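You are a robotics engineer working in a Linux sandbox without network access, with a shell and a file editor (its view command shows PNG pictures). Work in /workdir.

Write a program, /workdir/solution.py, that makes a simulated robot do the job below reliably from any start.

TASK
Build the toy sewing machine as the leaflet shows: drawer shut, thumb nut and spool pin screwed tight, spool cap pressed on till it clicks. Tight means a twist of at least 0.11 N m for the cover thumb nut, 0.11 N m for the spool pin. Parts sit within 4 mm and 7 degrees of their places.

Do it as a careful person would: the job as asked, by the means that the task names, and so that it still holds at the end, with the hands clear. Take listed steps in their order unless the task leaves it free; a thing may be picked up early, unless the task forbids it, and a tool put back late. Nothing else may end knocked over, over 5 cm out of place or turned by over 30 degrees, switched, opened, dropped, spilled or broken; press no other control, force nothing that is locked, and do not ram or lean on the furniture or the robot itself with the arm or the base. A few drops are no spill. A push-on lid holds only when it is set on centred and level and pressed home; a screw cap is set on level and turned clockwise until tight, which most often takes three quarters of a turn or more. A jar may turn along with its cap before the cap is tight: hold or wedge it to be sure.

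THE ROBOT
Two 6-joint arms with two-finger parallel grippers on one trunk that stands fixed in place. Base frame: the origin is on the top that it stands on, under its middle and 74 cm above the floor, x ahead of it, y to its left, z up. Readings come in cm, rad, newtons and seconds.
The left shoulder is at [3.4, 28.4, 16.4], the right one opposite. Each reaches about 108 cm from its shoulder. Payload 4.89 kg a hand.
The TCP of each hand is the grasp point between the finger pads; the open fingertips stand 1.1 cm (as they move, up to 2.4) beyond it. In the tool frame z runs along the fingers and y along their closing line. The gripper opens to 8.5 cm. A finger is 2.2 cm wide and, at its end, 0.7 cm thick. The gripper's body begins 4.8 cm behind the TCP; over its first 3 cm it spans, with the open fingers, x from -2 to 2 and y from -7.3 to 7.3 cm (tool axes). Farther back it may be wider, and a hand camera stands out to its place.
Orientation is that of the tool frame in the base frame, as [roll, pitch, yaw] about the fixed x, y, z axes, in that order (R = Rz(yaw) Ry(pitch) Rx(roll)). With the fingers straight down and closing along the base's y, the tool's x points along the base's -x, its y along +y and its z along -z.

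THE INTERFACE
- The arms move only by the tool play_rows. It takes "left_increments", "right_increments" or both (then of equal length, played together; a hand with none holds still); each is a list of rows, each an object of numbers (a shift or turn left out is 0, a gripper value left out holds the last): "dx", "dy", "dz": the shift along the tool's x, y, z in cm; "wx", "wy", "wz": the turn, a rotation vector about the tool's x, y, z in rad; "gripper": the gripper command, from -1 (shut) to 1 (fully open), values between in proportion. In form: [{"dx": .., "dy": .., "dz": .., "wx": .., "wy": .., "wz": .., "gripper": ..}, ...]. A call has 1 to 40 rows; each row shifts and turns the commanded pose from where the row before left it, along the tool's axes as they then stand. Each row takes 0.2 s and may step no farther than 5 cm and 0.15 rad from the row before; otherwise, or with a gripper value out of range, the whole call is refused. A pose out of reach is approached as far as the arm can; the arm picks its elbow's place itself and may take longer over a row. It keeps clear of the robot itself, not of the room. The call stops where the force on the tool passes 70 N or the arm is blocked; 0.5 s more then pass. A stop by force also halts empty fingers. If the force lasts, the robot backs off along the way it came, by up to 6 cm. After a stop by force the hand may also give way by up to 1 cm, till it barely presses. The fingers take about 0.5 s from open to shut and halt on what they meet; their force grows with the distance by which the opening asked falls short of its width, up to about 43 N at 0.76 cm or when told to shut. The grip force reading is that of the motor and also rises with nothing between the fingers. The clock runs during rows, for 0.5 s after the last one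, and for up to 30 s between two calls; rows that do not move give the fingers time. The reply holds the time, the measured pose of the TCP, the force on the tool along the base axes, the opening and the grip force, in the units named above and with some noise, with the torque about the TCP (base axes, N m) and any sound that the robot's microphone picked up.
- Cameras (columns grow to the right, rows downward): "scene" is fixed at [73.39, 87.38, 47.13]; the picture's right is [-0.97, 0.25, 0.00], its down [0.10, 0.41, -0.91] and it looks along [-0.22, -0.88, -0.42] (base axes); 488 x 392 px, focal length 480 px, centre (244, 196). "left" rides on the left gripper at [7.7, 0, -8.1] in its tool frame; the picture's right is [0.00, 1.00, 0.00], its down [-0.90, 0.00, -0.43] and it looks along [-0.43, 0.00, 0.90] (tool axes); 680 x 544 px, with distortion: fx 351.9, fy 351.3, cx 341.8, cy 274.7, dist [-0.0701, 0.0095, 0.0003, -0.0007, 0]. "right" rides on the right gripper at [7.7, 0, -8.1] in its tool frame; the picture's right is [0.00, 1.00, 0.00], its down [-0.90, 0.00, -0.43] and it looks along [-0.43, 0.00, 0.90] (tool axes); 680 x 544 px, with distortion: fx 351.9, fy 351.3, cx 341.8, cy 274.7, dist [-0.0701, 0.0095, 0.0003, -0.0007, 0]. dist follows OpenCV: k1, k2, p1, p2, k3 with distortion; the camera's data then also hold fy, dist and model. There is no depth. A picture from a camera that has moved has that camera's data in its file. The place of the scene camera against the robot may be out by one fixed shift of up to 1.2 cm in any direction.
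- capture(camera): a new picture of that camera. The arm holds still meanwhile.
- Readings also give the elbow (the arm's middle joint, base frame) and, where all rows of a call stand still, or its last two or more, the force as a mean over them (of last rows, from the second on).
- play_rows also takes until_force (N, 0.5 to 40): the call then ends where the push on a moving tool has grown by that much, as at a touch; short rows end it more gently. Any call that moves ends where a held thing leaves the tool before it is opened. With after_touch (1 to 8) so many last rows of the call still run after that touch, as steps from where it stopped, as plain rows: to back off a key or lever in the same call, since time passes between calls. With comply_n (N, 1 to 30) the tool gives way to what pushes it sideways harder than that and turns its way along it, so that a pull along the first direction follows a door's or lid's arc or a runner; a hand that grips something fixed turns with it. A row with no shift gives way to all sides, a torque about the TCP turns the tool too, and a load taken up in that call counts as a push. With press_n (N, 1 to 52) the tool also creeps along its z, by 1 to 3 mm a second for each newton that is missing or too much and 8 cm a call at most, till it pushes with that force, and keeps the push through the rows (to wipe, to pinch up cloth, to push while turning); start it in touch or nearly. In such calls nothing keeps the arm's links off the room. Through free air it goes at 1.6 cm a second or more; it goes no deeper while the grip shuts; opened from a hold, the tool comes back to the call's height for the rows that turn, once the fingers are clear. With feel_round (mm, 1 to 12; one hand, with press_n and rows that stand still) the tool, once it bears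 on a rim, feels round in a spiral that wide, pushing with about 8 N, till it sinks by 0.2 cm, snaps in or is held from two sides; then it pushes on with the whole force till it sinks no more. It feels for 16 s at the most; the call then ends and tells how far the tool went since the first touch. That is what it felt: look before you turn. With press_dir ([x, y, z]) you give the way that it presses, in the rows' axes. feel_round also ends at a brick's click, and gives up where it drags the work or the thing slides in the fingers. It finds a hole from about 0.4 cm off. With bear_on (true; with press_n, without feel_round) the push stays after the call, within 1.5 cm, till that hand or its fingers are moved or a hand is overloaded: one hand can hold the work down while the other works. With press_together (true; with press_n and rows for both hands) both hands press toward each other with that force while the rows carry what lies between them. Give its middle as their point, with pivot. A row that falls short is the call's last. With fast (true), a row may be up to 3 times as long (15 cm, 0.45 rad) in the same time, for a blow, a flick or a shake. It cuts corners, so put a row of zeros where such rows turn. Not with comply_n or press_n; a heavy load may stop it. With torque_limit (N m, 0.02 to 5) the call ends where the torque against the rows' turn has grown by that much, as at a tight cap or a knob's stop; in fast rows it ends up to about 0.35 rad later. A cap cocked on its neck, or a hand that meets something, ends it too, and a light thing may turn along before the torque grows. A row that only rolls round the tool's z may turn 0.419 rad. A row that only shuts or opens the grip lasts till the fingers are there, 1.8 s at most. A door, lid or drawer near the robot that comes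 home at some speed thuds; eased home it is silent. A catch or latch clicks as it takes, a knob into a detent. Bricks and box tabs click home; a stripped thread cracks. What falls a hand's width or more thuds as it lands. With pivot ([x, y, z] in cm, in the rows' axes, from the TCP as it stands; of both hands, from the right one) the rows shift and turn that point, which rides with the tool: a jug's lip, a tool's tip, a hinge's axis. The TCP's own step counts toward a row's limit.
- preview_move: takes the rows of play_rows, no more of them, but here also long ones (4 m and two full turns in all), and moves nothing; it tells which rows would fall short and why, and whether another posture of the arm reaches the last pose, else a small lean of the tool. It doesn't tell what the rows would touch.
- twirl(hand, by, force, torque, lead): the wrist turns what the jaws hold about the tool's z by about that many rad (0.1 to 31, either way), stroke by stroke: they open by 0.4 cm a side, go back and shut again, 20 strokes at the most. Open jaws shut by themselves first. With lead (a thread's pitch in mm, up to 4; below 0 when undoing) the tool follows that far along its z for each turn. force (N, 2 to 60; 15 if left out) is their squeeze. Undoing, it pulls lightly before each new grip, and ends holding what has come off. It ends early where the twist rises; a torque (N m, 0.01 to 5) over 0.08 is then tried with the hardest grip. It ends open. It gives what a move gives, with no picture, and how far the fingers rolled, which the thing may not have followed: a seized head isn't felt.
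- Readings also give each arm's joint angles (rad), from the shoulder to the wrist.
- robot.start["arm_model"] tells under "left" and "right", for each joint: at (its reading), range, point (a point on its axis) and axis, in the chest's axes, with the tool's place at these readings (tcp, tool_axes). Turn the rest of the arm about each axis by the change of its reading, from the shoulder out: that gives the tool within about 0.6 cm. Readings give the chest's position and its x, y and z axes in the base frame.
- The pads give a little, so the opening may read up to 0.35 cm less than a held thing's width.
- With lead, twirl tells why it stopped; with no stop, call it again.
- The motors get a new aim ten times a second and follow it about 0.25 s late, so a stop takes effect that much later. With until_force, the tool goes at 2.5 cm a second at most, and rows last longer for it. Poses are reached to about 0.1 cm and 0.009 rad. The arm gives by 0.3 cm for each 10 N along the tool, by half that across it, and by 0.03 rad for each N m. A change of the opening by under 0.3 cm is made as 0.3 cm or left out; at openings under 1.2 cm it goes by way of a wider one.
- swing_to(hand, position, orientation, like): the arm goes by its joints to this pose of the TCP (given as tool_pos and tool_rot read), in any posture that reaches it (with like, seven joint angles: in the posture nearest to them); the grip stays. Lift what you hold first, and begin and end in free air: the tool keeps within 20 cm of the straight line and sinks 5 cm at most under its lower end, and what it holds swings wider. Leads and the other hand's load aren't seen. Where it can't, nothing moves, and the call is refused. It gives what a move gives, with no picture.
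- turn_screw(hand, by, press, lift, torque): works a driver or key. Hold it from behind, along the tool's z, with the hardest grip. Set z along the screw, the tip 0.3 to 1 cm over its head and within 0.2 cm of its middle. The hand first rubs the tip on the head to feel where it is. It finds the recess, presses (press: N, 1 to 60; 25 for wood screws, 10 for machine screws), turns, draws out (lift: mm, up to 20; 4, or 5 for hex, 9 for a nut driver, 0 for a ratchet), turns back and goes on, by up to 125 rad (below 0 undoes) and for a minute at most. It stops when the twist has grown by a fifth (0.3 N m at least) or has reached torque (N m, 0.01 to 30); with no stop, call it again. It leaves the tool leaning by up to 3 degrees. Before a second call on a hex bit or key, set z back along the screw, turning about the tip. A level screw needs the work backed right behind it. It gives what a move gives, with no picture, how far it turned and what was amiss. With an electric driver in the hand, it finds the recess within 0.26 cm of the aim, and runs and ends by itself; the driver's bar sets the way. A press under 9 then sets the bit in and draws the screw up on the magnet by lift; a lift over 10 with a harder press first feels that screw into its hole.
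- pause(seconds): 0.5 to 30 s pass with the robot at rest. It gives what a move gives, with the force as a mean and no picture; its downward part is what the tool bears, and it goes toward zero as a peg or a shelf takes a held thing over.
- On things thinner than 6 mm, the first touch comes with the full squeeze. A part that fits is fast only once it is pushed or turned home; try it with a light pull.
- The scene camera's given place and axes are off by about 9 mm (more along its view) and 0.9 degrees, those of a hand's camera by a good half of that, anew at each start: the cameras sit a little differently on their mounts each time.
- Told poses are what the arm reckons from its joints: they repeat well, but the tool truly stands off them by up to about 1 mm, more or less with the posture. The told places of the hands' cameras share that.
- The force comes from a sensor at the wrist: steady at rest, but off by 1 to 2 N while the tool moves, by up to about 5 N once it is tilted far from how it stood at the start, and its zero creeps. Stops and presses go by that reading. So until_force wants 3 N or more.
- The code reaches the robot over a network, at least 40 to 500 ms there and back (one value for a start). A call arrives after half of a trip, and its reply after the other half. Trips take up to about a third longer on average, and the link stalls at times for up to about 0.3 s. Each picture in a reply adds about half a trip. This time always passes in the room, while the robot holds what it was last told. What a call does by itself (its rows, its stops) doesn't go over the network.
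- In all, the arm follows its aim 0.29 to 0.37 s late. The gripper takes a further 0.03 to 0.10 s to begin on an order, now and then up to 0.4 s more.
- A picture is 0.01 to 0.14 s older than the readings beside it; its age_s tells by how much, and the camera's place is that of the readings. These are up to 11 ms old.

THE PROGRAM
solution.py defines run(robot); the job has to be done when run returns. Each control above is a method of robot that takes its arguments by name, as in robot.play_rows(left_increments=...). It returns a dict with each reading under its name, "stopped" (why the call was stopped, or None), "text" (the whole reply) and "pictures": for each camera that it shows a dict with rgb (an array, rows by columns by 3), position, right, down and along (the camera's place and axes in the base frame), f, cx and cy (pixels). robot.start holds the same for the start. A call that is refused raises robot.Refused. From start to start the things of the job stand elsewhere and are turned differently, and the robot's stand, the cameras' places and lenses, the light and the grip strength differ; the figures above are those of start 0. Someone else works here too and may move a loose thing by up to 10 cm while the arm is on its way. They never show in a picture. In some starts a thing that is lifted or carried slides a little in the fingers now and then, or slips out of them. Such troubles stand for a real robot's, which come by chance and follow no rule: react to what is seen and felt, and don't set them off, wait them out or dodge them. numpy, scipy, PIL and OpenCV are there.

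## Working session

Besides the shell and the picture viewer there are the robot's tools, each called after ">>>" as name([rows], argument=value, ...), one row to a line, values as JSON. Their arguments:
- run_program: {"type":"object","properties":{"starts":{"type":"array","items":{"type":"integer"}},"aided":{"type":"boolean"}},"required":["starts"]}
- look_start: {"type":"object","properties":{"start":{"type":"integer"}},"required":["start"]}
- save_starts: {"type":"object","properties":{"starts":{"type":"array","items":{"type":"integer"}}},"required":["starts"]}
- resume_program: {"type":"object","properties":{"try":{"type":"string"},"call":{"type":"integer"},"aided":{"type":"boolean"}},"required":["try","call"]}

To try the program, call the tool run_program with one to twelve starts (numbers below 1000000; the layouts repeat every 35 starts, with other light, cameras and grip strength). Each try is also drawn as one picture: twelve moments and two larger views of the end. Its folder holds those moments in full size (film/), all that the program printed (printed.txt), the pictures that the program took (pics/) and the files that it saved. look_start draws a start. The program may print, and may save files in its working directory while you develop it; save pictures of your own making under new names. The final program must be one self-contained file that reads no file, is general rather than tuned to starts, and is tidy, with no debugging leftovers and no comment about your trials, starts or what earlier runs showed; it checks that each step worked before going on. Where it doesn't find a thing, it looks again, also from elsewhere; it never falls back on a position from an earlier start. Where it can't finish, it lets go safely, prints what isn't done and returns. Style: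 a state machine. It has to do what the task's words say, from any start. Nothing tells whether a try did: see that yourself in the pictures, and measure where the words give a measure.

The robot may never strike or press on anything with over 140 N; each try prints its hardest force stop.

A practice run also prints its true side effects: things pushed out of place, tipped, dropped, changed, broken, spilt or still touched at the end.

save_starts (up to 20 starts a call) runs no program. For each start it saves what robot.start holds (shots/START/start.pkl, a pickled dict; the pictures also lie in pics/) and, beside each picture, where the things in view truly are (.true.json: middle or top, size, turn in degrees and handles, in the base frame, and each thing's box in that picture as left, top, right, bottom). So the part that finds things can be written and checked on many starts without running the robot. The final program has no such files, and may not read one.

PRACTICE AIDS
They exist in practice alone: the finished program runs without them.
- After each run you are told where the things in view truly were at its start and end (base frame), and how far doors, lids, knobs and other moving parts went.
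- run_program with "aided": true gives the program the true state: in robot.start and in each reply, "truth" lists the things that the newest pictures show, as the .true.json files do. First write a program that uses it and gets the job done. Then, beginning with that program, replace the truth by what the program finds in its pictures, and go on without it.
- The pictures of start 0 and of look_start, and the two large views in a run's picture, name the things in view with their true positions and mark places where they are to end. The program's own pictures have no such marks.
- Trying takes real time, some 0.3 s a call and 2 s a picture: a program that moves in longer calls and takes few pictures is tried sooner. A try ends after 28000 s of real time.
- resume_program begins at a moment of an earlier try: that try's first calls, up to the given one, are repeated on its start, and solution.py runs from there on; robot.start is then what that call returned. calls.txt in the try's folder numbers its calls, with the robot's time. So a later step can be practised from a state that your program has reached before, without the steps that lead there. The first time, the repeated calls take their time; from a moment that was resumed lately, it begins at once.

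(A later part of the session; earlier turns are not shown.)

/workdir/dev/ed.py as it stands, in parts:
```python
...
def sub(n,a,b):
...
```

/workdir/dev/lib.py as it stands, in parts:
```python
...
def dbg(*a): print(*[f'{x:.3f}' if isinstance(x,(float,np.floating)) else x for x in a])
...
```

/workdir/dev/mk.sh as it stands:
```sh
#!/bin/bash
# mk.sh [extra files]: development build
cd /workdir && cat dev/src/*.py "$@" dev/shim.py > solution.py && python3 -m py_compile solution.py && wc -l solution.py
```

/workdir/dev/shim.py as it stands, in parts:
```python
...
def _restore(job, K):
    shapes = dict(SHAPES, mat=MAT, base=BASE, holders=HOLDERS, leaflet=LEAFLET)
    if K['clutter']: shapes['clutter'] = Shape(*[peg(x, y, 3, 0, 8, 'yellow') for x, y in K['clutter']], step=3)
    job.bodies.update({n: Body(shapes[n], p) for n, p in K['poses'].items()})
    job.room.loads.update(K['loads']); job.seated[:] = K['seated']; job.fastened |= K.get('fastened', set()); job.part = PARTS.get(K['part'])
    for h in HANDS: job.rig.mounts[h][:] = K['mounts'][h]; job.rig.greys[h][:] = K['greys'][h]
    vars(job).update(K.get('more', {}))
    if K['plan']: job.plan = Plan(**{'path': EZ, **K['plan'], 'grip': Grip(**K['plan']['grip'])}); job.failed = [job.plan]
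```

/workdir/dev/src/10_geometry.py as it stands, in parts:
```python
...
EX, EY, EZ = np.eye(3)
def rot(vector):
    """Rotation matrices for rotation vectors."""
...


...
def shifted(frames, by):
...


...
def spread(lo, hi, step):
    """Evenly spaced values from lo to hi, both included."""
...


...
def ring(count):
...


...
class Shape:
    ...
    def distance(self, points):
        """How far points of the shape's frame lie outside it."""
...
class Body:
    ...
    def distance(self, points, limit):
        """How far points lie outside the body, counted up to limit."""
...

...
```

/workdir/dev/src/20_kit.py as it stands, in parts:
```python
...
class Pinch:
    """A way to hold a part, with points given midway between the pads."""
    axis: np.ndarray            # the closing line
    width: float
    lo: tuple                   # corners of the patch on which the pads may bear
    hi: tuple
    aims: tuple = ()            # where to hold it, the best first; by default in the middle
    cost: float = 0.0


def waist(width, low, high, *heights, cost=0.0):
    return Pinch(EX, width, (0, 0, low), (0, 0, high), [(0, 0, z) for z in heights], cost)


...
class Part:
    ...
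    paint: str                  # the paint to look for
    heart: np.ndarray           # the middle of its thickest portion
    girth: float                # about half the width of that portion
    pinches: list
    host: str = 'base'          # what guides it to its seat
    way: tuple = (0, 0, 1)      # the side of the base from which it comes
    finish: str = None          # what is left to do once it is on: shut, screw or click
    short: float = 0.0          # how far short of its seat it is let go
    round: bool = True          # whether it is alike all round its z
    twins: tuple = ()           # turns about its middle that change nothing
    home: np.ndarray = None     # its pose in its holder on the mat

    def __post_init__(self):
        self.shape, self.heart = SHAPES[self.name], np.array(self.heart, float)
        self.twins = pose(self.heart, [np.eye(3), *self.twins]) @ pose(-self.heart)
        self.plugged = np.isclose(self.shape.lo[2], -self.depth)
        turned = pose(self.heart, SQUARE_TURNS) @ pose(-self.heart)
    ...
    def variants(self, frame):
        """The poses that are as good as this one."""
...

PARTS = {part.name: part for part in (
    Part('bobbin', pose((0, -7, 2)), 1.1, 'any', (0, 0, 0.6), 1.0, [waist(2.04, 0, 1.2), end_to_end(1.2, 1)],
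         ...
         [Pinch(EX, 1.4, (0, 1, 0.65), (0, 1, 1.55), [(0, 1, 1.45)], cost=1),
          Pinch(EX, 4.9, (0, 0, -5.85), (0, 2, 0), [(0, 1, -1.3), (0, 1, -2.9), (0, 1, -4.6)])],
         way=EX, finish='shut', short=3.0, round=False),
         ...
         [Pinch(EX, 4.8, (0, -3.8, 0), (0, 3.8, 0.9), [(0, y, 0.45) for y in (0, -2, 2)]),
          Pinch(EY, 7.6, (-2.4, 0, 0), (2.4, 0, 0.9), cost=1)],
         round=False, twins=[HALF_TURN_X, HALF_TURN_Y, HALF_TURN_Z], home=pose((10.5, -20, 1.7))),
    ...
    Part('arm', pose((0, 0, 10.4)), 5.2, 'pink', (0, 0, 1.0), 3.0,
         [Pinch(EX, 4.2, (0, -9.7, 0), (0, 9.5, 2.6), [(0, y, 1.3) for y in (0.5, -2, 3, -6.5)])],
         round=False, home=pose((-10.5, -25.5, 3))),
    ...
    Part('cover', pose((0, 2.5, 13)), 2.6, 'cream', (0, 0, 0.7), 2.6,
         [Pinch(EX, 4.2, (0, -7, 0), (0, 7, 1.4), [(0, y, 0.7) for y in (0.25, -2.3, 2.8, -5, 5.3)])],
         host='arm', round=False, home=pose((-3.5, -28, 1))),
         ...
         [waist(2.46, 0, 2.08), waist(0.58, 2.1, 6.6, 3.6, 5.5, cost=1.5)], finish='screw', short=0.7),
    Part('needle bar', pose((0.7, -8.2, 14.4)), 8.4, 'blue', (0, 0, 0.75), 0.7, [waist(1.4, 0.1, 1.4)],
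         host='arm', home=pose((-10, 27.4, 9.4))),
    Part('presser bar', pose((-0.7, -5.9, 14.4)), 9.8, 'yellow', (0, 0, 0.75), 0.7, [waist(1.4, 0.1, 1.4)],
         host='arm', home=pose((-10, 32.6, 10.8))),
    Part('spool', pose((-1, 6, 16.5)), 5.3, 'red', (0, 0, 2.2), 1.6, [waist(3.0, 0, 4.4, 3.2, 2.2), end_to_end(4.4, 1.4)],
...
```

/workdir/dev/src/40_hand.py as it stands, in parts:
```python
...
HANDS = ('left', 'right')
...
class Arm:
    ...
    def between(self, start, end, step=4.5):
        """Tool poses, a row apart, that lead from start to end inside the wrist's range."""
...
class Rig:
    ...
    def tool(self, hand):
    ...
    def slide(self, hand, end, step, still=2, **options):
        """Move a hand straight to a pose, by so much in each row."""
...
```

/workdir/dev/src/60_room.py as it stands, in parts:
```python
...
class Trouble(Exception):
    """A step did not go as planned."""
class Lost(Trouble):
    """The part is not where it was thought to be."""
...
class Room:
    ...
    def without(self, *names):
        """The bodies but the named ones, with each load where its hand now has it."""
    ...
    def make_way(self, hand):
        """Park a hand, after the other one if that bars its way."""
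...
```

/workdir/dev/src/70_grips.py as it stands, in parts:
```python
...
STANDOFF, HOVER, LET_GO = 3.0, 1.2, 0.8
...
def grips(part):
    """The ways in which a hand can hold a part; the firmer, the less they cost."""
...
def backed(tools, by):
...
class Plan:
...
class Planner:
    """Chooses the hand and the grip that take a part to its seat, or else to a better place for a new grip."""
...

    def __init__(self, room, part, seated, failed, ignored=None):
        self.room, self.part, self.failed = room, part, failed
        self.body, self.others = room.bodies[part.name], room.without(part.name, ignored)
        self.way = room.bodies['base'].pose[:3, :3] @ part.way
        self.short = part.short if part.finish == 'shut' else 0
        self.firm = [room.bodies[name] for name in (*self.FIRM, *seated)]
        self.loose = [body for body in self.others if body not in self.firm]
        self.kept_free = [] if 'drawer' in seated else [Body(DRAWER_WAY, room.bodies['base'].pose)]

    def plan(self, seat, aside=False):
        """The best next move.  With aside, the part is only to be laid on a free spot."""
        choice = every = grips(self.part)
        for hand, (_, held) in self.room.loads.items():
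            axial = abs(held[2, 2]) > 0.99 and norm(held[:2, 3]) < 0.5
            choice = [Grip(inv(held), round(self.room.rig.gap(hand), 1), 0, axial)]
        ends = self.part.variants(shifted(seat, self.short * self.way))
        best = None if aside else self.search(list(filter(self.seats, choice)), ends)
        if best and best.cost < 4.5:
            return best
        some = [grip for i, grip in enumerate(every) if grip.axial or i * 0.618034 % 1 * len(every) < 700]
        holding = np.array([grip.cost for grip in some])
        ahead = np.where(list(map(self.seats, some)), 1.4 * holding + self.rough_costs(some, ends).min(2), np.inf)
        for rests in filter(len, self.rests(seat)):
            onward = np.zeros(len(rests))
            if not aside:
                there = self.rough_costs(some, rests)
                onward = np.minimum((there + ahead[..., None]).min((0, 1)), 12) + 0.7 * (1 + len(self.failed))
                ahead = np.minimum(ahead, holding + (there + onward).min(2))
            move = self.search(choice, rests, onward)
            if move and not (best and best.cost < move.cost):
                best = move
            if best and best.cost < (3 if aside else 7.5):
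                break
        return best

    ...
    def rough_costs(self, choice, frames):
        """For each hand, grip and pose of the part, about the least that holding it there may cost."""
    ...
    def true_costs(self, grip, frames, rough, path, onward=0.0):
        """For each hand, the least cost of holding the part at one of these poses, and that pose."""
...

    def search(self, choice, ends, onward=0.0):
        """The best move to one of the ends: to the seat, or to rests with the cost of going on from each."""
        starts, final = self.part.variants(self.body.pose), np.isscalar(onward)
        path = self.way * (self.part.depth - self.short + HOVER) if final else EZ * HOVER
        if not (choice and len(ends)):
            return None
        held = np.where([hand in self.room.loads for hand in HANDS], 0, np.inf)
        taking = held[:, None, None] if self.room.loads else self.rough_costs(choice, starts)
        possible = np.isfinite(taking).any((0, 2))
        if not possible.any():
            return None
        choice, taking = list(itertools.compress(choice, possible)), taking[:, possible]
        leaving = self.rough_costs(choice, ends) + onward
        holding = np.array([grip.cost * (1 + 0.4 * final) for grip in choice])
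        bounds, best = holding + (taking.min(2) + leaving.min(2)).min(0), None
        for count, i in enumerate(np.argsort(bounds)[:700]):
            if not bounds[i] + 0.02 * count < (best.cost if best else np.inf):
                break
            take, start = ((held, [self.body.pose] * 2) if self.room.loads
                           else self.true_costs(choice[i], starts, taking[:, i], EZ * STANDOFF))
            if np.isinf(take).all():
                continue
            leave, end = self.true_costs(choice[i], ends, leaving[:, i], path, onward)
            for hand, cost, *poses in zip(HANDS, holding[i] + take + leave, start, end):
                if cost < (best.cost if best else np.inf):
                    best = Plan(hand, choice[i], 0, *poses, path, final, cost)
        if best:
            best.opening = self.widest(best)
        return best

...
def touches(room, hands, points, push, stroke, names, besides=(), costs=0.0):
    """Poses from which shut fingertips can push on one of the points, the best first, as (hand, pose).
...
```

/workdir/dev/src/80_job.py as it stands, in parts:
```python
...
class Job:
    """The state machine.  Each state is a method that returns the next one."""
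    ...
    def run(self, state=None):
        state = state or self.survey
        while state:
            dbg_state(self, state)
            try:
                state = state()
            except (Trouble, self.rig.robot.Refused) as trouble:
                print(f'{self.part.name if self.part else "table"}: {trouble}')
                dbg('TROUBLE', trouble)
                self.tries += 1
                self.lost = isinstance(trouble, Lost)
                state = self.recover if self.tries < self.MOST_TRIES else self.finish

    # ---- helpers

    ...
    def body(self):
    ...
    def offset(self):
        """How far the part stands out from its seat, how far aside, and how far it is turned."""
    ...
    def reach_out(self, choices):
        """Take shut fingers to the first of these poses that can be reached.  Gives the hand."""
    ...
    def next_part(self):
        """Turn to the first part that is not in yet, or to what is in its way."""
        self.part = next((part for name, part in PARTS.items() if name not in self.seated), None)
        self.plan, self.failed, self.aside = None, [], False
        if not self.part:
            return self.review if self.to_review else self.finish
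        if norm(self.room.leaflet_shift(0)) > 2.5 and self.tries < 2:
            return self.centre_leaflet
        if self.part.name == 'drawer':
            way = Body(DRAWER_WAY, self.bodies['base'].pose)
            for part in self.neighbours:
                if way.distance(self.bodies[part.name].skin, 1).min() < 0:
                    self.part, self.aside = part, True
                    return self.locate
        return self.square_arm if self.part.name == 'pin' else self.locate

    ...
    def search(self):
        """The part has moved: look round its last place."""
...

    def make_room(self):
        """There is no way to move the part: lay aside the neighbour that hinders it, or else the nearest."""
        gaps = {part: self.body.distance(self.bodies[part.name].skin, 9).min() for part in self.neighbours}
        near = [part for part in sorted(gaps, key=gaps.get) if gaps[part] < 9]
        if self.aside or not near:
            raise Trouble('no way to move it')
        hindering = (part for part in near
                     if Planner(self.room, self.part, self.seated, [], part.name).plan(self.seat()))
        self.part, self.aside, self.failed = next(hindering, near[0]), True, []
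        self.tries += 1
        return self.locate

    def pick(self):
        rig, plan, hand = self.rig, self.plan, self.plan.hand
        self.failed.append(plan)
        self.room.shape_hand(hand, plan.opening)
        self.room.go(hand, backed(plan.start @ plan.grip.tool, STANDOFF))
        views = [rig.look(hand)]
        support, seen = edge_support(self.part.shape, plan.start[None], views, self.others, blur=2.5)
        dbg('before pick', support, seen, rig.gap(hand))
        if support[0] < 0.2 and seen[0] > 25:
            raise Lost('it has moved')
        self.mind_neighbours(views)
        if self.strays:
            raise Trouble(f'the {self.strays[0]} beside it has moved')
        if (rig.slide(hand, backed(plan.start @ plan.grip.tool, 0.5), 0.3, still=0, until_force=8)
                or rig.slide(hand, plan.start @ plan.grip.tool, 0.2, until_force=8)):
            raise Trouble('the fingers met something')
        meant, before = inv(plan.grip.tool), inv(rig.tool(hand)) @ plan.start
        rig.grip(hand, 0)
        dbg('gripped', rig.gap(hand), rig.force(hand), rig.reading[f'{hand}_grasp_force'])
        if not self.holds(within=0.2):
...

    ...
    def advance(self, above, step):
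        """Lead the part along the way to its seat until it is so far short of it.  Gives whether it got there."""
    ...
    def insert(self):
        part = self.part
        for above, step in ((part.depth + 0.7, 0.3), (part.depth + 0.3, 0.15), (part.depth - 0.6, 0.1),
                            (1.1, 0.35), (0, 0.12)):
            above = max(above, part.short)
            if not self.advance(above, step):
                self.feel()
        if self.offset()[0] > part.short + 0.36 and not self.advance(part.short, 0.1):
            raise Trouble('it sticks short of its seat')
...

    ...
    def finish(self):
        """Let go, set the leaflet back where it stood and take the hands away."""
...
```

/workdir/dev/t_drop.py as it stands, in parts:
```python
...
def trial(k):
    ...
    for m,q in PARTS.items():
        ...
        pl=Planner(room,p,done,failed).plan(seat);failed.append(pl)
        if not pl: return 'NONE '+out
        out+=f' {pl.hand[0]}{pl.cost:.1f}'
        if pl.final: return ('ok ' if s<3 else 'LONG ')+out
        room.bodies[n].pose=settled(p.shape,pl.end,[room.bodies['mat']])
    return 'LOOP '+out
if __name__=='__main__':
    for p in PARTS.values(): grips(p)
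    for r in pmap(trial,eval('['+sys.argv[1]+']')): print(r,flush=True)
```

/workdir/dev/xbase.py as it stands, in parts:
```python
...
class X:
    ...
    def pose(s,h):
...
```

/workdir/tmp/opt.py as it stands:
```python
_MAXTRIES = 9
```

```bash
cd /workdir && cat dev/src/50_find.py
```

```text
# ------------------------------------------------------------ finding things

def yellowness(views, points):
    """How yellow points look on average; wood is yellow, the mat and paper are not."""
    total, count = np.zeros((2, len(points)))
    for view in views:
        seen = view.sees(points)
        _, green, blue = np.log(sample(view.rgb, view.project(points[seen])[0]) + 12.0).T
        total[seen] += np.clip(green - blue, -0.05, 0.3)
        count[seen] += 1
    return (total + 0.02) / (count + 0.1)


def find_oblong(image, corner, step, size, yaws, rim=3.0):
    """The level pose of the oblong that stands out most from its rim in a plan of the table."""
    half = int((np.hypot(*size) / 2 + 1.5 * rim) / step)
    cells = grid(*[np.arange(-half, half + 1) * step] * 2, [0])
    best = -np.inf, None
    for yaw in yaws:
        out = (np.abs(cells @ rot(EZ * yaw))[:, :2] - np.array(size) / 2).max(1).reshape(2 * half + 1, -1)
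        kernel = np.clip(-out / step, -1, 1) * (out < rim) * (out > -2 * rim)
        kernel = np.where(kernel > 0, kernel / kernel[kernel > 0].sum(), kernel / -kernel[kernel < 0].sum())
        score = cv2.filter2D(image, -1, kernel, borderType=cv2.BORDER_REPLICATE)
        if score.max() > best[0]:
            cell = np.unravel_index(score.argmax(), score.shape)
            best = score.max(), pose(corner + step * np.r_[cell, 0], rot(EZ * yaw))
    return best[1]


def find_mat_and_base(views, mounts):
    """Find the mat and the base on it, and set the cameras' mounts right by them."""
    xs, ys = spread(15, 85, 0.5), spread(-65, 65, 0.5)
    plan = [yellowness(views, grid(xs, ys, [z])).reshape(len(xs), -1) for z in (1, 3.2)]
    mat = Body(MAT, find_oblong(-plan[0], [xs[0], ys[0], 0], 0.5, (29, 76), spread(-0.6, 0.6, 0.015)))
    on_mat = mat.distance(grid(xs, ys, [1]), 3).reshape(len(xs), -1) < 0.5
    place = find_oblong(np.where(on_mat, plan[1], np.median(plan[1][on_mat])), [xs[0], ys[0], 1], 0.5,
                        (12.5, 22.5), spread(-1.56, 1.56, 0.04))
    base = Body(Shape(Box((-6, 6), (-11, 11), (0, 3.2), 'wood'), step=0.7), place)
    adjust([([mat], LEVEL), ([base], LEVEL)], views, radii=(20, 16, 13, 10, 8, 6), mounts=mounts)
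    either = base.pose @ pose(axes=rot([0 * EZ, np.pi * EZ]))
    base = Body(BASE, either[np.argmax(edge_support(BASE, either, views, blur=2)[0])])
    adjust([([mat], LEVEL), ([base], LEVEL)], views, radii=(6, 4, 3, 2, 2), mounts=mounts)
    return mat, base


def find_leaflet(views, mat):
    """Find the leaflet by its lower edge, which stands on the table behind the mat."""
    xs, ys = spread(-45, -15, 0.5), spread(-50, 50, 0.5)
    plan = yellowness(views, put(mat.pose, grid(xs, ys, [0.5]))).reshape(len(xs), -1)
    plan[-2:] = np.percentile(plan, 80)
    white = np.percentile(plan, 80) - np.pad(plan, ((0, 10), (0, 0)), 'edge')
    guesses = grid(spread(-35, -14.5, 0.5), spread(-25, 25, 0.5), spread(-0.36, 0.36, 0.03))
    probes = np.vstack([grid([-1], spread(-20, 20, 2), [1]), grid([1], spread(-20, 20, 2), [-1]),
                        grid([-1, -2, -3], [-20, 20], [1]), grid([-1, -2, -3], [-23, 23], [-1])])
    x, y, yaw = guesses.T[..., None]
    x, y = (x + probes[:, 0] * np.cos(yaw) - probes[:, 1] * np.sin(yaw),
            y + probes[:, 0] * np.sin(yaw) + probes[:, 1] * np.cos(yaw))
    score = ndimage.map_coordinates(white, [2 * (x - xs[0]), 2 * (y - ys[0])], order=1) @ probes[:, 2]
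    best = guesses[np.argsort(-score)[:40:5]]
    poses = mat.pose @ pose(best * [1, 1, 0], rot(best * EZ)) @ LEAFLET_LEAN
    poses, support, _ = refine(LEAFLET, poses, views, radii=(14, 10, 7, 5, 3, 2), give=LEVEL)
    return Body(LEAFLET, poses[np.argmax(support)]), support.max()


def best_views(views, place, count):
    """A few views that show a place from near and from different sides."""
    showing, chosen = [v for v in views if v.sees(place[None])[0]], []
    sights = np.reshape([v.pose[:3, 3] - place for v in showing], (-1, 3))
    cost = np.log(norm(sights))
    for _ in range(min(count, len(showing))):
        best = np.argmin(cost)
        chosen.append(showing[best])
        cost += 0.4 * np.exp(12 * (unit(sights) @ unit(sights[best]) - 1))
        cost[best] = np.inf
    return chosen


def hovering(shape, poses, others):
    """How far poses stand off the table and the other bodies; below 0 they are sunk into one."""
    points = put(poses, shape.skin[::3])
    gaps = np.min([points[..., 2]] + [body.distance(points, 1) for body in others if body.shape is MAT], 0).min(1)
    for body in others:
        gaps = np.minimum(gaps, np.maximum(body.distance(points, 1).min(1), 0))
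    return gaps


def settled(shape, frame, others):
    """A pose set square to the level and down on what is beneath it."""
    up = SQUARE_TURNS[:, 2] @ frame[:3, :3].T
    middle = pose(put(frame, shape.centre[None])[0])
    frame = middle @ pose(axes=swing(up[np.argmax(up[:, 2])], EZ)) @ inv(middle) @ frame
    return shifted(frame, -EZ * hovering(shape, frame[None], others))


def best_fit(part, poses, views, others, reach=0.5, rounds=2):
    """The best pose at rest that guesses and their lookalikes lead to, and its score from 0 to 1."""
    kept = poses[:0]
    for _ in range(rounds):
        poses = np.vstack([kept, hunt(part.shape, poses, views, others, reach)])
        poses, edges, seen = refine(part.shape, poses, views, others, (4, 3, 2))
        resting = 0.55 + 0.45 * np.exp(-0.5 * (hovering(part.shape, poses, others) / 0.27) ** 2)
        score = edges * resting * paint_support(part.shape, poses, views, others)
        order = np.argsort(-(score - 0.45 * score.max()) * seen)
        best = part.distinct(poses[order], 2)
        poses = np.vstack([best[0] @ part.lookalikes, best[1:]])
        kept = np.array([*best, *[settled(part.shape, frame, others) for frame in poses]])
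        if score.max() < 0.1:
            break
    return best[0], score[order[0]]


def find_rings(part, views, mat, lo, hi, count):
    """Upright poses at which the views show circles like a round part's top."""
    step, found = 0.1, []
    xs, ys = (np.arange(a, b, 2 * step) for a, b in zip(lo[:2], hi[:2]))
    cells = grid(*[np.arange(-20, 21) * step] * 2).reshape(41, 41, 2) @ [1j, 1]
    rims = {r for r, z, _ in part.shape.pieces[0].profile if r > 0 and z > part.shape.hi[2] - 0.01}
    kernel = sum(np.exp(-0.5 * ((abs(cells) - r) / step) ** 2) / r for r in rims) * np.exp(2j * np.angle(cells))
    for floor in (0, MAT.hi[2]):
        plan, total = grid(xs, ys, [floor + part.shape.hi[2]]), 0
        for view in views:
            pixels, inside = view.project(plan)
            pixels = cv2.pyrUp(np.float32(np.where(inside[:, None], pixels, -1e5)).reshape(len(xs), -1, 2))
            image = cv2.remap(view.rgb, pixels, None, cv2.INTER_LINEAR)
            gx, gy = (cv2.Sobel(image, cv2.CV_32F, a, 1 - a, scale=1 / 8) for a in (1, 0))
            xx, xy, yy = dot(gx, gx), dot(gx, gy), dot(gy, gy)
            total += np.array([(xx - yy) / (xx + yy + 40), 2 * xy / (xx + yy + 40), pixels[..., 0] > 0])
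        score = sum(cv2.filter2D(t / (total[2] + 1), -1, k) for t, k in zip(total, (kernel.real, kernel.imag)))
        score = score[::2, ::2] * (ground(mat, plan) == floor).reshape(len(xs), -1)
        for i, j in zip(*np.nonzero((score == ndimage.maximum_filter(score, 15)) & (score > 0))):
            found.append((-score[i, j], xs[i], ys[j], floor))
    return pose(np.reshape(sorted(found), (-1, 4))[:count, 1:])


def overlap(one, another):
    """Whether two bodies take up much of the same room."""
    if norm(one.centre - another.centre) > one.shape.reach + another.shape.reach:
        return False
    return any((a.distance(b.skin[::3], 1) < 0.1).mean() > 0.42 for a, b in ((one, another), (another, one)))


class Search:
    """Looks for parts in a set of views, keeping every sighting until the best ones fit together."""

    SURE, LEAST = 0.3, 0.18

    def __init__(self, views, names, bodies):
        self.views, self.names, self.mat = views, names, bodies['mat']
        self.known = [body for name, body in bodies.items() if name not in names]
        self.sightings, self.tried = [], {name: [] for name in names}

    def best(self, least):
        """For as many parts as may be, a sighting that clashes with no better one."""
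        chosen = {}
        for score, name, body in sorted(self.sightings, key=lambda s: -s[0] * s[2].shape.reach ** 0.3):
            if score > least and name not in chosen and not any(overlap(body, b) for b in chosen.values()):
                chosen[name] = body
        return chosen

    def consider(self, name, poses, rivals=True, **options):
        part = PARTS[name]
        views = best_views(self.views, put(poses[0], part.heart[None])[0], 6)
        if not views:
            return
        fitted, score = best_fit(part, poses, views, self.known, **options)
        body = Body(part.shape, fitted)
        sunk = any((known.distance(body.skin[::3], 1) < -0.3).mean() > 0.3 for known in self.known)
        if score < 0.13 or sunk or any(overlap(body, known) for known in self.known if known.shape in SHAPES.values()):
            return
        self.sightings.append((score, name, body))
        if rivals:
            self.consider_rivals(body)

    def consider_rivals(self, body):
        """Try the other parts of about that size in a body's place."""
        for name in self.names:
            part = PARTS[name]
            if part.shape is not body.shape and np.abs(part.shape.size - body.shape.size).max() < 1.1:
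                turned = pose(body.centre, body.pose[:3, :3] @ SQUARE_TURNS) @ pose(-part.shape.centre)
                self.consider(name, part.distinct(turned, 6), rivals=False)

    def scan(self, lo, hi, counts):
        """Try the blobs between two corners, more of them in each round, for the parts still in doubt."""
        for view in self.views:
            view.colours = view.colours or Colours(view, self.mat)
        for count in counts:
            sure = self.best(self.SURE)
            wanted = [PARTS[name] for name in self.names if name not in sure]
            if not wanted:
                break
            known = [body for body in self.known if body is not self.mat] + list(sure.values())
            volume = Volume(self.views, known, sorted({part.paint for part in wanted}), lo, hi)
            for part in wanted:
                if part.paint == 'any' and not self.tried[part.name]:
                    for upright in find_rings(part, self.views, self.mat, lo, hi, 3):
                        self.consider(part.name, upright[None], reach=0.3)
                for place in volume.peaks(part.paint, part.girth, volume.seen, count):
                    if part.name in self.best(self.SURE) or any(norm(place - p) < 0.5 for p in self.tried[part.name]):
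                        continue
                    self.tried[part.name].append(place)
                    self.consider(part.name, volume.guesses(part, place, self.mat))
        return self.best(self.LEAST)


def find_clutter(views, mat, known):
    """Posts that stand for whatever wide thing, such as a cloth, lies on the table beside the mat."""
    for view in views:
        view.colours = Colours(view, mat)
    spots = put(mat.pose, grid(spread(-34, 20, 1), spread(-70, 70, 1), [3]))
    total, count = np.zeros((2, len(spots)))
    for view in views:
        seen = view.sees(spots, known)
        plain = np.max([view.colours.like[paint] for paint in ('mat', 'wood', 'pink', 'brown', 'cream')], 0)
        total[seen] += sample(np.float32(plain < 0.3), view.project(spots[seen])[0] / 2)
        count[seen] += 1
    odd = ((total > 0.5 * count + 0.6) & (mat.distance(spots, 9) > 3)).reshape(55, -1)
    wide = ndimage.binary_opening(ndimage.binary_closing(odd), np.ones((7, 7)))
    posts = [peg(x, y, 3, 0, 8, 'yellow') for x, y, _ in spots.reshape(55, -1, 3)[::4, ::4][wide[::4, ::4]]]
    return Body(Shape(*posts, step=3), pose()) if posts else None
```

```bash
cd /workdir && cat > tmp/t41.py <<'E'
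import sys,os;sys.path.insert(0,'dev');os.environ['KEEP']='1'
ks=eval(sys.argv[1]);sys.argv=sys.argv[:1]+['0']
from t_drop import *
for k in ks:
    room,p,done,seat=trial(k)
    P=Planner(room,p,done,[]);G=grips(p)
    take=P.rough_costs(G,p.variants(room.bodies[p.name].pose)).min(2);leave=P.rough_costs(G,p.variants(seat)).min(2)
    ang=np.array([round(np.degrees(np.arctan2(-g.tool[2,0],-g.tool[2,2]))) for g in G]);c=np.array([g.cost for g in G])
    print(k,p.name,room.bodies[p.name].pose[:3,3].round(1),room.bodies[p.name].pose[:3,2].round(2),'seat',seat[:3,3].round())
    for a in np.unique(ang):
        m=ang==a;print('  ',a,m.sum(),'take',(take[:,m]+c[m]).min(1).round(1),'leave',(leave[:,m]+c[m]).min(1).round(1))
E
python3 tmp/t41.py "[45,61,109,140,44]"
```

```text
45 presser bar [38.9  9.7  1.7] [-0.91 -0.42  0.04] seat [ 45. -11.  15.]
   -150 40 take [inf inf] leave [inf inf]
   -135 40 take [2.9 3. ] leave [inf inf]
   -120 35 take [inf inf] leave [inf inf]
   -105 35 take [inf inf] leave [inf inf]
   -90 30 take [1.3 1.3] leave [inf 5.9]
   -75 35 take [1.7 1.6] leave [inf 5.2]
   -60 35 take [inf inf] leave [3.8 3.6]
   -45 40 take [inf inf] leave [2.6 2.5]
   -30 40 take [inf inf] leave [1.9 1.9]
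   -15 40 take [inf inf] leave [1.5 1.5]
   0 40 take [inf inf] leave [1.1 1.1]
   15 40 take [inf inf] leave [1.5 1.5]
   30 40 take [inf inf] leave [1.9 1.9]
   45 40 take [inf inf] leave [2.6 2.6]
   60 35 take [inf inf] leave [3.8 3.8]
   75 35 take [1.7 1.8] leave [6.7 inf]
   90 30 take [1.3 1.4] leave [inf inf]
   105 35 take [2.  2.2] leave [inf inf]
   120 35 take [inf inf] leave [inf inf]
   135 40 take [inf inf] leave [inf inf]
   150 40 take [inf inf] leave [inf inf]
61 presser bar [48.8 13.4  1.7] [ 0.94 -0.34  0.04] seat [45. -6. 15.]
   -150 40 take [inf inf] leave [inf inf]
   -135 40 take [inf inf] leave [inf inf]
   -120 35 take [inf inf] leave [inf inf]
   -105 35 take [inf inf] leave [inf inf]
   -90 30 take [inf inf] leave [inf  6.]
   -75 35 take [inf inf] leave [inf 5.2]
   -60 35 take [inf inf] leave [3.9 3.6]
   -45 40 take [inf inf] leave [2.6 2.5]
   -30 40 take [inf inf] leave [1.9 1.9]
   -15 40 take [inf inf] leave [1.5 1.5]
   0 40 take [inf inf] leave [1.1 1.1]
   15 40 take [inf inf] leave [1.5 1.5]
   30 40 take [inf inf] leave [1.9 1.9]
   45 40 take [inf inf] leave [2.6 2.6]
   60 35 take [inf inf] leave [3.8 3.8]
   75 35 take [inf inf] leave [6.5 5.5]
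   90 30 take [inf inf] leave [inf inf]
   105 35 take [inf inf] leave [inf inf]
   120 35 take [inf inf] leave [inf inf]
   135 40 take [inf inf] leave [inf inf]
   150 40 take [inf inf] leave [inf inf]
109 presser bar [47.8 12.4  1.7] [ 0.99 -0.12  0.04] seat [45. -6. 15.]
   -150 40 take [inf inf] leave [inf inf]
   -135 40 take [inf inf] leave [inf inf]
   -120 35 take [inf inf] leave [inf inf]
   -105 35 take [inf inf] leave [inf inf]
   -90 30 take [inf inf] leave [inf 6.1]
   -75 35 take [inf inf] leave [inf 5.2]
   -60 35 take [inf inf] leave [3.8 3.6]
   -45 40 take [inf inf] leave [2.6 2.5]
   -30 40 take [inf inf] leave [1.9 1.9]
   -15 40 take [inf inf] leave [1.5 1.5]
   0 40 take [inf inf] leave [1.1 1.1]
   15 40 take [inf inf] leave [1.5 1.5]
   30 40 take [inf inf] leave [1.9 1.9]
   45 40 take [inf inf] leave [2.6 2.6]
   60 35 take [inf inf] leave [3.8 3.8]
   75 35 take [inf inf] leave [6.1 5.5]
   90 30 take [inf inf] leave [inf inf]
   105 35 take [inf inf] leave [inf inf]
   120 35 take [inf inf] leave [inf inf]
   135 40 take [inf inf] leave [inf inf]
   150 40 take [inf inf] leave [inf inf]
140 needle bar [53.   8.   1.7] [-0.7   0.71  0.04] seat [ 46. -13.  15.]
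   -150 40 take [inf inf] leave [inf inf]
   -135 40 take [inf 3.7] leave [inf inf]
   -120 35 take [2.7 2.5] leave [inf inf]
   -105 35 take [3.8 3.8] leave [inf inf]
   -90 30 take [inf inf] leave [inf 5.9]
   -75 35 take [inf inf] leave [5.8 5.2]
   -60 35 take [3.9 inf] leave [3.7 3.6]
   -45 40 take [inf inf] leave [2.6 2.5]
   -30 40 take [inf inf] leave [1.9 1.7]
   -15 40 take [inf inf] leave [1.4 1.3]
   0 40 take [inf inf] leave [1.1 1.1]
   15 40 take [inf inf] leave [1.5 1.4]
   30 40 take [inf inf] leave [1.9 1.9]
   45 40 take [inf inf] leave [2.6 2.6]
   60 35 take [3.8 inf] leave [3.8 3.7]
   75 35 take [inf inf] leave [5.9 5.4]
   90 30 take [inf inf] leave [inf inf]
   105 35 take [2.  1.9] leave [inf inf]
   120 35 take [2.9 2.6] leave [inf inf]
   135 40 take [inf inf] leave [inf inf]
   150 40 take [inf inf] leave [inf inf]
44 needle bar [36.3 36.7  1.7] [0.39 0.92 0.04] seat [46.  2. 15.]
   -150 40 take [inf inf] leave [inf inf]
   -135 40 take [inf inf] leave [inf inf]
   -120 35 take [inf inf] leave [inf inf]
   -105 35 take [inf inf] leave [inf inf]
   -90 30 take [inf inf] leave [7.1 6.5]
   -75 35 take [inf inf] leave [5.3 5.3]
   -60 35 take [inf inf] leave [3.6 3.6]
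   -45 40 take [inf inf] leave [2.5 2.5]
   -30 40 take [inf inf] leave [1.7 1.7]
   -15 40 take [inf inf] leave [1.3 1.3]
   0 40 take [inf inf] leave [1.1 1.1]
   15 40 take [inf inf] leave [1.5 1.4]
   30 40 take [inf inf] leave [1.9 1.9]
   45 40 take [inf inf] leave [2.6 2.6]
   60 35 take [inf inf] leave [3.8 3.8]
   75 35 take [inf inf] leave [5.4 5.5]
   90 30 take [inf inf] leave [inf inf]
   105 35 take [inf inf] leave [inf inf]
   120 35 take [inf inf] leave [inf inf]
   135 40 take [inf inf] leave [inf inf]
   150 40 take [inf inf] leave [inf inf]
```

```bash
cd /workdir && cat > tmp/t42.py <<'E'
import sys,os;sys.path.insert(0,'dev');os.environ['KEEP']='1'
ks=eval(sys.argv[1]);sys.argv=sys.argv[:1]+['0']
from t_drop import *
for k in ks:
    room,p,done,seat=trial(k)
    P=Planner(room,p,done,[]);G=grips(p);ends=p.variants(seat)
    leave=P.rough_costs(G,ends);path=P.way*(p.depth+HOVER)
    ang=np.array([round(np.degrees(np.arctan2(-g.tool[2,0],-g.tool[2,2]))) for g in G]);c=np.array([g.cost for g in G])
    print(k,p.name)
    rests=list(P.rests(seat))[1];rr=P.rough_costs(G,rests)
    for a in (-75,-60,-45,-30,30,45,60,75):
        ii=np.nonzero(ang==a)[0]
        tc=np.array([P.true_costs(G[i],ends,leave[:,i],path)[0] if np.isfinite(leave[:,i]).any() else [np.inf]*2 for i in ii])
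        tr=np.array([P.true_costs(G[i],rests,rr[:,i],EZ*3)[0] if np.isfinite(rr[:,i]).any() else [np.inf]*2 for i in ii])
        print('  ',a,'seat rough',np.isfinite(leave[:,ii]).any((0,2)).sum(),'true',np.isfinite(tc).any(1).sum(),tc.min(0).round(1),'| rest rough',np.isfinite(rr[:,ii]).any((0,2)).sum(),'true',np.isfinite(tr).any(1).sum(),tr.min(0).round(1),'both',(tc+tr+1.4*c[ii,None]).min(0).round(1))
E
python3 tmp/t42.py "[45,141,140]"
```

```text
45 presser bar
   -75 seat rough 2 true 0 [inf inf] | rest rough 14 true 14 [0.2 0.2] both [inf inf]
   -60 seat rough 2 true 2 [2.2 1.8] | rest rough 6 true 6 [0.4 0.5] both [inf inf]
   -45 seat rough 6 true 6 [0.9 0.8] | rest rough 4 true 4 [1.  1.3] both [inf inf]
   -30 seat rough 10 true 10 [0.5 0.3] | rest rough 0 true 0 [inf inf] both [inf inf]
   30 seat rough 10 true 10 [0.5 0.4] | rest rough 2 true 2 [1.7 inf] both [inf inf]
   45 seat rough 6 true 6 [0.9 0.9] | rest rough 4 true 4 [0.9 1.1] both [inf inf]
   60 seat rough 2 true 2 [2.3 1.9] | rest rough 6 true 6 [0.4 0.4] both [inf inf]
   75 seat rough 2 true 0 [inf inf] | rest rough 14 true 14 [0.1 0.1] both [inf inf]
141 presser bar
   -75 seat rough 2 true 0 [inf inf] | rest rough 14 true 14 [0.2 0.2] both [inf inf]
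   -60 seat rough 2 true 2 [2.3 1.9] | rest rough 6 true 6 [0.5 0.5] both [inf inf]
   -45 seat rough 6 true 6 [0.9 0.9] | rest rough 4 true 4 [1.  1.4] both [inf inf]
   -30 seat rough 10 true 10 [0.4 0.3] | rest rough 0 true 0 [inf inf] both [inf inf]
   30 seat rough 10 true 10 [0.4 0.4] | rest rough 2 true 2 [1.7 inf] both [inf inf]
   45 seat rough 6 true 6 [0.9 0.9] | rest rough 4 true 4 [0.8 1.4] both [inf inf]
   60 seat rough 2 true 2 [2.4 1.9] | rest rough 6 true 6 [0.4 0.5] both [inf inf]
   75 seat rough 2 true 0 [inf inf] | rest rough 14 true 14 [0.1 0.2] both [inf inf]
140 needle bar
   -75 seat rough 2 true 2 [4.  3.1] | rest rough 14 true 14 [0.2 0.2] both [7.6 6.7]
   -60 seat rough 2 true 2 [1.9 1.8] | rest rough 6 true 6 [0.5 0.4] both [inf inf]
   -45 seat rough 14 true 6 [0.9 0.8] | rest rough 4 true 4 [1. 1.] both [inf inf]
   -30 seat rough 20 true 10 [0.4 0.3] | rest rough 0 true 0 [inf inf] both [inf inf]
   30 seat rough 20 true 10 [0.4 0.4] | rest rough 2 true 2 [1.8 inf] both [inf inf]
   45 seat rough 12 true 6 [0.9 0.9] | rest rough 4 true 4 [0.9 0.9] both [inf inf]
   60 seat rough 2 true 2 [1.9 1.9] | rest rough 6 true 6 [0.4 0.4] both [inf inf]
   75 seat rough 2 true 2 [4.1 3.4] | rest rough 14 true 14 [0.1 0.1] both [7.7 6.9]
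```

```bash
cd /workdir && cat dev/ed.py && cat > tmp/e5.py <<'E'
from dev.ed import *
sub(20,"""          Pinch(EX, 4.9, (0, 0, -5.85), (0, 2, 0), [(0, 1, -1.3), (0, 1, -2.9), (0, 1, -4.6)])],""",
"""          Pinch(EX, 4.9, (0, 0, -5.85), (0, 2, 0), [(0, 1, -1.3), (0, 1, -2.9), (0, 1, -4.6)]),
          Pinch(EY, 2.0, (-2.45, 1, -5.85), (2.45, 1, 0), [(x, 1, -0.8) for x in (-1.4, 1.4)], cost=3)],""")
sub(20,"""          Pinch(EY, 7.6, (-2.4, 0, 0), (2.4, 0, 0.9), cost=1)],""",
"""          Pinch(EY, 7.6, (-2.4, 0, 0), (2.4, 0, 0.9), cost=1),
          Pinch(EZ, 0.9, (-2.4, -3.8, 0.45), (2.4, 3.8, 0.45), [(1.2, 2, 0.45)], cost=3)],""")
sub(20,"""[(0, y, 1.3) for y in (0.5, -2, 3, -6.5)])],""","""[(0, y, 1.3) for y in (0.5, -2, 3, -6.5, 7.5)]),
          Pinch(EZ, 2.6, (-2.1, 1, 1.3), (2.1, 9.5, 1.3), [(0, 7, 1.3)], cost=3)],""")
sub(20,"""[(0, y, 0.7) for y in (0.25, -2.3, 2.8, -5, 5.3)])],""","""[(0, y, 0.7) for y in (0.25, -2.3, 2.8, -5, 5.3)]),
          Pinch(EZ, 1.4, (-2.1, -7, 0.7), (2.1, 7, 0.7), [(0, y, 0.7) for y in (-5, 5)], cost=3)],""")
sub(20,"""8.4, 'blue', (0, 0, 0.75), 0.7, [waist(1.4, 0.1, 1.4)],
         host='arm', home""","""8.4, 'blue', (0, 0, 0.75), 0.7, BAR_PINCHES,
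         host='arm', sinks=1.8, home""")
sub(20,"""9.8, 'yellow', (0, 0, 0.75), 0.7, [waist(1.4, 0.1, 1.4)],
         host='arm', home""","""9.8, 'yellow', (0, 0, 0.75), 0.7, BAR_PINCHES,
         host='arm', sinks=1.8, home""")
sub(20,"""PARTS = {part""","""BAR_PINCHES = [waist(1.4, 0.1, 1.4), waist(0.58, -8.3, 0, -2, -4.5, -7, cost=2)]
PARTS = {part""")
sub(20,"""    round: bool = True ""","""    sinks: float = 0.0          # how far it may be left to sink by itself, if the fingers have no room lower down
    round: bool = True """)
sub(70,"""        ends = self.part.variants(shifted(seat, self.short * self.way))
        best = None if aside else self.search(list(filter(self.seats, choice)), ends)
        if best and best.cost < 4.5:
            return best
""","""        best = None
        for short in sorted({self.short, self.short + self.part.sinks}):
            ends = self.part.variants(shifted(seat, short * self.way))
            if not (aside or best):
                best = self.search(list(filter(self.seats, choice)), ends, short)
        if best and best.cost < 4.5:
            return best
""")
sub(70,"move = self.search(choice, rests, onward)","move = self.search(choice, rests, onward=onward)")
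sub(70,'''    def search(self, choice, ends, onward=0.0):
        """The best move to one of the ends: to the seat, or to rests with the cost of going on from each."""
        starts, final = self.part.variants(self.body.pose), np.isscalar(onward)
        path = self.way * (self.part.depth - self.short + HOVER) if final else EZ * HOVER''',
'''    def search(self, choice, ends, short=0.0, onward=0.0):
        """The best move to one of the ends: so far short of the seat, or rests with the cost of going on from each."""
        starts, final = self.part.variants(self.body.pose), np.isscalar(onward)
        path = self.way * (self.part.depth - short + HOVER) if final else EZ * HOVER''')
sub(70,"best = Plan(hand, choice[i], 0, *poses, path, final, cost)","best = Plan(hand, choice[i], 0, *poses, path, final, max(short, self.part.short), cost)")
sub(70,"""    cost: float


class Planner""","""    short: float          # and how far short of that it is let go
    cost: float


class Planner""")
sub(80,"""        part = self.part
        for above, step in ((part.depth + 0.7""","""        part, short = self.part, self.plan.short
        for above, step in ((part.depth + 0.7""")
sub(80,"""            above = max(above, part.short)
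            if not self.advance(above, step):""","""            if not self.advance(max(above, short), step):""")
sub(80,"if self.offset()[0] > part.short + 0.36 and not self.advance(part.short, 0.1):","if self.offset()[0] > short + 0.36 and not self.advance(short, 0.1):")
E
python3 -c "exec(open('tmp/e5.py').read())" && sed -i "s/Plan(\*\*{'path': EZ,/Plan(**{'path': EZ, 'short': job.part.short,/" dev/shim.py && dev/mk.sh tmp/opt.py && time python3 dev/t_drop.py "$(grep -v '^ok' tmp/drop.txt | cut -d' ' -f2 | tr '\n' ',')"
```

```text
import glob
def sub(n,a,b):
    f=glob.glob(f'/workdir/dev/src/{n}_*')[0] if isinstance(n,int) else n
    s=open(f).read(); assert s.count(a)==1,(f,a,s.count(a)); open(f,'w').write(s.replace(a,b))
def between(n,a,b,new):
    """replace from the start of a up to (not including) b"""
    f=glob.glob(f'/workdir/dev/src/{n}_*')[0] if isinstance(n,int) else n
    s=open(f).read(); assert s.count(a)==1,(f,a,s.count(a)); i=s.index(a); j=s.index(b,i+1) if b else len(s)
    open(f,'w').write(s[:i]+new+s[j:])
2595 solution.py
ok 7 L22 arm at [  0.6 -16.9   2.1] [ 46. -22.] up [1. 0. 0.]: r8.1 r3.9
ok 9 L10 cover at [ -8.3 -16.    2.1] [ 37. -16.] up [1. 0. 0.]: r11.7 r4.0
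NONE 23 L0 arm at [ 11.5 -14.3   2.1] [52. -9.] up [-1.  0.  0.]:
ok 25 L12 cover at [  1.6 -17.2   2.1] [ 47. -17.] up [-1.  0.  0.]: l9.0 l3.6
ok 29 L22 presser bar at [-8.3 39.5 -0.5] [37. 34.] up [ 0. -1.  0.]: l6.8 l4.5
ok 44 L16 needle bar at [-10.5  23.5   0.5] [35. 34.] up [ 0. -1.  0.]: l9.1 l6.4
ok 45 L22 presser bar at [-2.8 16.5  0.5] [43. 11.] up [-1. -0.  0.]: r4.9
NONE 55 L23 arm at [-14.7 -30.8   2.1] [ 31. -36.] up [1. 0. 0.]:
NONE 61 L10 presser bar at [-0.5 14.8  0.5] [45. 15.] up [ 1. -0.  0.]:
ok 71 L22 arm at [  1.4 -30.6   2.1] [ 47. -36.] up [-1.  0.  0.]: r8.1 l2.5
ok 73 L19 cover at [ -2.1 -15.3   2.1] [43. -5.] up [1. 0. 0.]: r8.4 r3.7
ok 82 L17 plate at [-7.7 -9.9  2.4] [38. -5.] up [-1.  0.  0.]: r8.5 l3.6
ok 87 L14 arm at [-10.6  -2.4   2.1] [35.  3.] up [1. 0. 0.]: r8.3 r2.7
ok 89 L20 cover at [  4.6 -22.3   2.1] [ 50. -17.] up [-1.  0.  0.]: r8.3 l3.7
ok 93 L22 presser bar at [-9.8 10.3  0.5] [36.  5.] up [0. 1. 0.]: l4.7
ok 98 L8 plate at [ 17.5 -16.3   2.4] [ 63. -16.] up [-1.  0.  0.]: r8.6 r3.2
ok 105 L6 cover at [-11.6  -5.8   2.1] [34. -1.] up [-1.  0.  0.]: r8.5 r4.0
NONE 109 L13 presser bar at [-1.8 12.9  0.5] [44. 13.] up [0. 1. 0.]:
ok 113 L6 drawer at [18.3  2.9  2.5] [64.  8.] up [1. 0. 0.]: l11.0 l5.7 l1.2
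ok 121 L6 cover at [ -4.4 -25.7   2.1] [ 41. -21.] up [-1.  0.  0.]: r8.7 r3.7
ok 125 L10 presser bar at [-6.4 18.4  0.5] [39. 18.] up [0. 1. 0.]: l9.1 l4.5
ok 129 L13 drawer at [ 19.3 -27.3   2.4] [ 65. -27.] up [-1.  0.  0.]: r9.0 r5.4 r1.1
ok 135 L11 arm at [ -8.3 -15.5   2.1] [ 37. -26.] up [1. 0. 0.]: r8.4 r2.5
ok 137 L11 cover at [ -3.1 -19.6   2.1] [ 42. -30.] up [1. 0. 0.]: r8.4 l4.0
ok 140 L15 needle bar at [ 9.9 10.4  0.5] [55.  5.] up [ 1. -0.  0.]: l9.3 l7.3 l7.7
ok 141 L9 presser bar at [ 1.7 24.7  0.5] [47. 30.] up [0. 1. 0.]: l6.7 l4.5
ok 145 L12 drawer at [ 12.8 -28.6   2.4] [ 58. -29.] up [1. 0. 0.]: r9.2 r4.7 r1.1
ok 151 L17 arm at [  4.8 -14.7   2.1] [ 50. -10.] up [1. 0. 0.]: l9.9 l2.5
ok 153 L16 cover at [ -4.3 -14.3   2.1] [41. -4.] up [-1.  0.  0.]: r11.1 l3.6
ok 157 L0 presser bar at [-8.1 11.5  0.5] [32. 17.] up [1. 0. 0.]: l5.4
real	1m24.375s
user	2m31.125s
sys	0m2.038s
```

```bash
cd /workdir && cat > tmp/e6.py <<'E'
from dev.ed import *
between(80,"    def make_room(self):","    def pick(self):",'''    def make_room(self):
        """There is no way to move the part: lay aside a neighbour, if it is they that hinder it."""
        def possible_without(*parts):
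            return Planner(self.room, self.part, self.seated, [], [part.name for part in parts]).plan(self.seat())

        gaps = {part: self.body.distance(self.bodies[part.name].skin, 9).min() for part in self.neighbours}
        near = [part for part in sorted(gaps, key=gaps.get) if gaps[part] < 9]
        if self.aside or not (near and possible_without(*near)):
            return self.shove
        self.part, self.aside, self.failed = next(filter(possible_without, near), near[0]), True, []
        self.tries += 1
        return self.locate

    def shove(self):
        """No grip gets at the part where it lies: push it toward free room with the fingertips."""
        skin, ways, stroke = self.body.skin, ring(12), 5
        points = skin[::4] + spread(0, stroke, 1)[:, None, None, None] * ways[:, None]
        free = np.min([body.distance(points, 9) for body in self.room.without(self.part.name, 'mat')], 0)
        worth = np.where(free.min((0, 2)) > min(free[0].min(), 0.3) - 0.1, np.sqrt(free[-1].clip(0)).mean(1), 0)
        for way in ways[np.argsort(-worth)[:np.count_nonzero(worth)]]:
            rear = skin[skin @ way < min(skin @ way) + 0.3].mean(0) + [0 * EZ, 0.25 * EZ, 0.5 * EZ]
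            hand = self.reach_out(touches(self.room, HANDS, rear, way, stroke, [self.part.name], (), rear[:, 2] - rear[0, 2]))
            if hand:
                self.rig.slide(hand, shifted(self.rig.aims[hand], (HOVER + stroke) * way), 0.2, until_force=4)
                dbg('shoved', way, rear[0])
                self.body.pose = shifted(self.body.pose, stroke * way)
                self.rig.slide(hand, backed(shifted(self.rig.tool(hand), -0.5 * way), STANDOFF), 0.6)
                raise Lost('it had to be pushed into the open')
        raise Trouble('no way to move it')

''')
sub(70,"failed, ignored=None):","failed, ignored=()):")
sub(70,"room.without(part.name, ignored)","room.without(part.name, *ignored)")
E
python3 -c "exec(open('tmp/e6.py').read())" && dev/mk.sh tmp/opt.py && cat dev/fake.py && grep -n "def job_at" -A14 dev/*.py
```

```text
2613 solution.py
"""kinematic stand-in for the robot: replays a survey's pictures, then repeats the last"""
import sys;sys.path.insert(0,'dev')
from lib import *
class Fake:
    class Refused(Exception): pass
    def __init__(s,run):
        s.L=load_log(run);s.start=s.L[0][2];s.r=dict(s.start);s.pics={h:[r['pictures'][h] for n,k,r in s.L if n=='capture' and k['camera']==h] for h in HANDS};s.rows=0
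    def capture(s,camera):
        p=s.pics[camera].pop(0) if len(s.pics[camera])>1 else s.pics[camera][0]
        return {'pictures':{camera:with_rgb(p)}}
    def play_rows(s,**k):
        for h in HANDS:
            T=tool_pose(s.r,h)
            for r in k.get(h+'_increments',[]):
                d=np.array([r.get(a,0) for a in('dx','dy','dz','wx','wy','wz')],float);assert norm(d[:3])<=5 and norm(d[3:])<=.15
                T=T@pose(d[:3],rot(d[3:]));s.rows+=1
            s.r=dict(s.r);s.r[h+'_tool_pos']=T[:3,3];s.r[h+'_tool_rot']=Rotation.from_matrix(T[:3,:3]).as_euler('xyz')
        return s.r
if __name__=='__main__':
    sys.path.insert(0,'/workdir');import solution
    F=Fake(SURVEYS[int(sys.argv[1])]);os.chdir('tmp');solution.run(F);print(F.rows*0.2)
dev/lib.py:80:def job_at(run,call):
dev/lib.py-81-    """a Job on a stand-in robot, as it was at the last state begun at or before a call"""
dev/lib.py-82-    from fake import Fake
dev/lib.py-83-    F=Fake('runs/'+run);K=[(c,d) for c,t,d in pickle.load(open(f'runs/{run}/kept.pkl','rb')) if t=='state' and c<=call][-1]
dev/lib.py-84-    job=Job(F);r=[r for _,_,r in F.L[:call+1] if 'left_tool_pos' in r][-1];F.r=job.rig.reading=dict(r,stopped=None);job.rig.aims={h:job.rig.tool(h) for h in HANDS}
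dev/lib.py-85-    src=open(_d+'/shim.py').read();exec(src[src.index('def _restore'):],globals());_restore(job,K[1]);return job
```

```bash
cd /workdir && cat > tmp/e7.py <<'E'
from dev.ed import *
sub(80,"""                raise Lost('it had to be pushed into the open')
""","""                self.tries += 1
                return self.search
""")
sub(80,"""        while state:
            dbg_state""","""        while state and self.tries < self.MOST_TRIES:
            dbg_state""")
sub(80,"""                state = self.recover if self.tries < self.MOST_TRIES else self.finish
""","""                state = self.recover
        self.finish()
""")
sub(80,"return self.review if self.to_review else self.finish","return self.review if self.to_review else None")
sub('dev/fake.py',"T=T@pose(d[:3],rot(d[3:]));s.rows+=1","T=T@pose(d[:3],rot(d[3:]));s.rows+=1\n                if 'gripper' in r: s.r=dict(s.r);s.r[h+'_finger_gap']=(r['gripper']+1)*4.25")
sub('dev/t_drop.py',"        if not pl: return 'NONE '+out\n","""        if not pl:
            job=Job(room.rig.robot);job.rig=room.rig;job.room=room;job.bodies=room.bodies;job.part=p;job.seated=done;failed.pop()
            for h in HANDS: room.make_way(h)
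            try:
                st=job.make_room()
                if st==job.shove: st();out+=' SHOVE'
                else: out+=' ASIDE '+job.part.name;room.bodies.pop(job.part.name)
            except Trouble: return 'NONE '+out
            continue
""")
E
python3 -c "exec(open('tmp/e7.py').read())" && dev/mk.sh tmp/opt.py && time python3 dev/t_drop.py "23,55,61,109"; (python3 dev/t_drop.py "*range(160,400)," > tmp/drop2.txt 2>&1 &)
```

```text
2615 solution.py
ok 23 L0 arm at [ 11.5 -14.3   2.1] [52. -9.] up [-1.  0.  0.]: ASIDE shaft l8.8 l2.8
ok 55 L23 arm at [-14.7 -30.8   2.1] [ 31. -36.] up [1. 0. 0.]: SHOVE r11.1 l2.8
NONE 61 L10 presser bar at [-0.5 14.8  0.5] [45. 15.] up [ 1. -0.  0.]:
ok 109 L13 presser bar at [-1.8 12.9  0.5] [44. 13.] up [0. 1. 0.]: SHOVE r6.6
shoved [-1.  0.  0.] [ 39.008 -40.815   3.1  ]
shoved [0.5   0.866 0.   ] [38.285 13.392  1.257]
real	0m27.467s
user	0m41.032s
sys	0m0.731s
```

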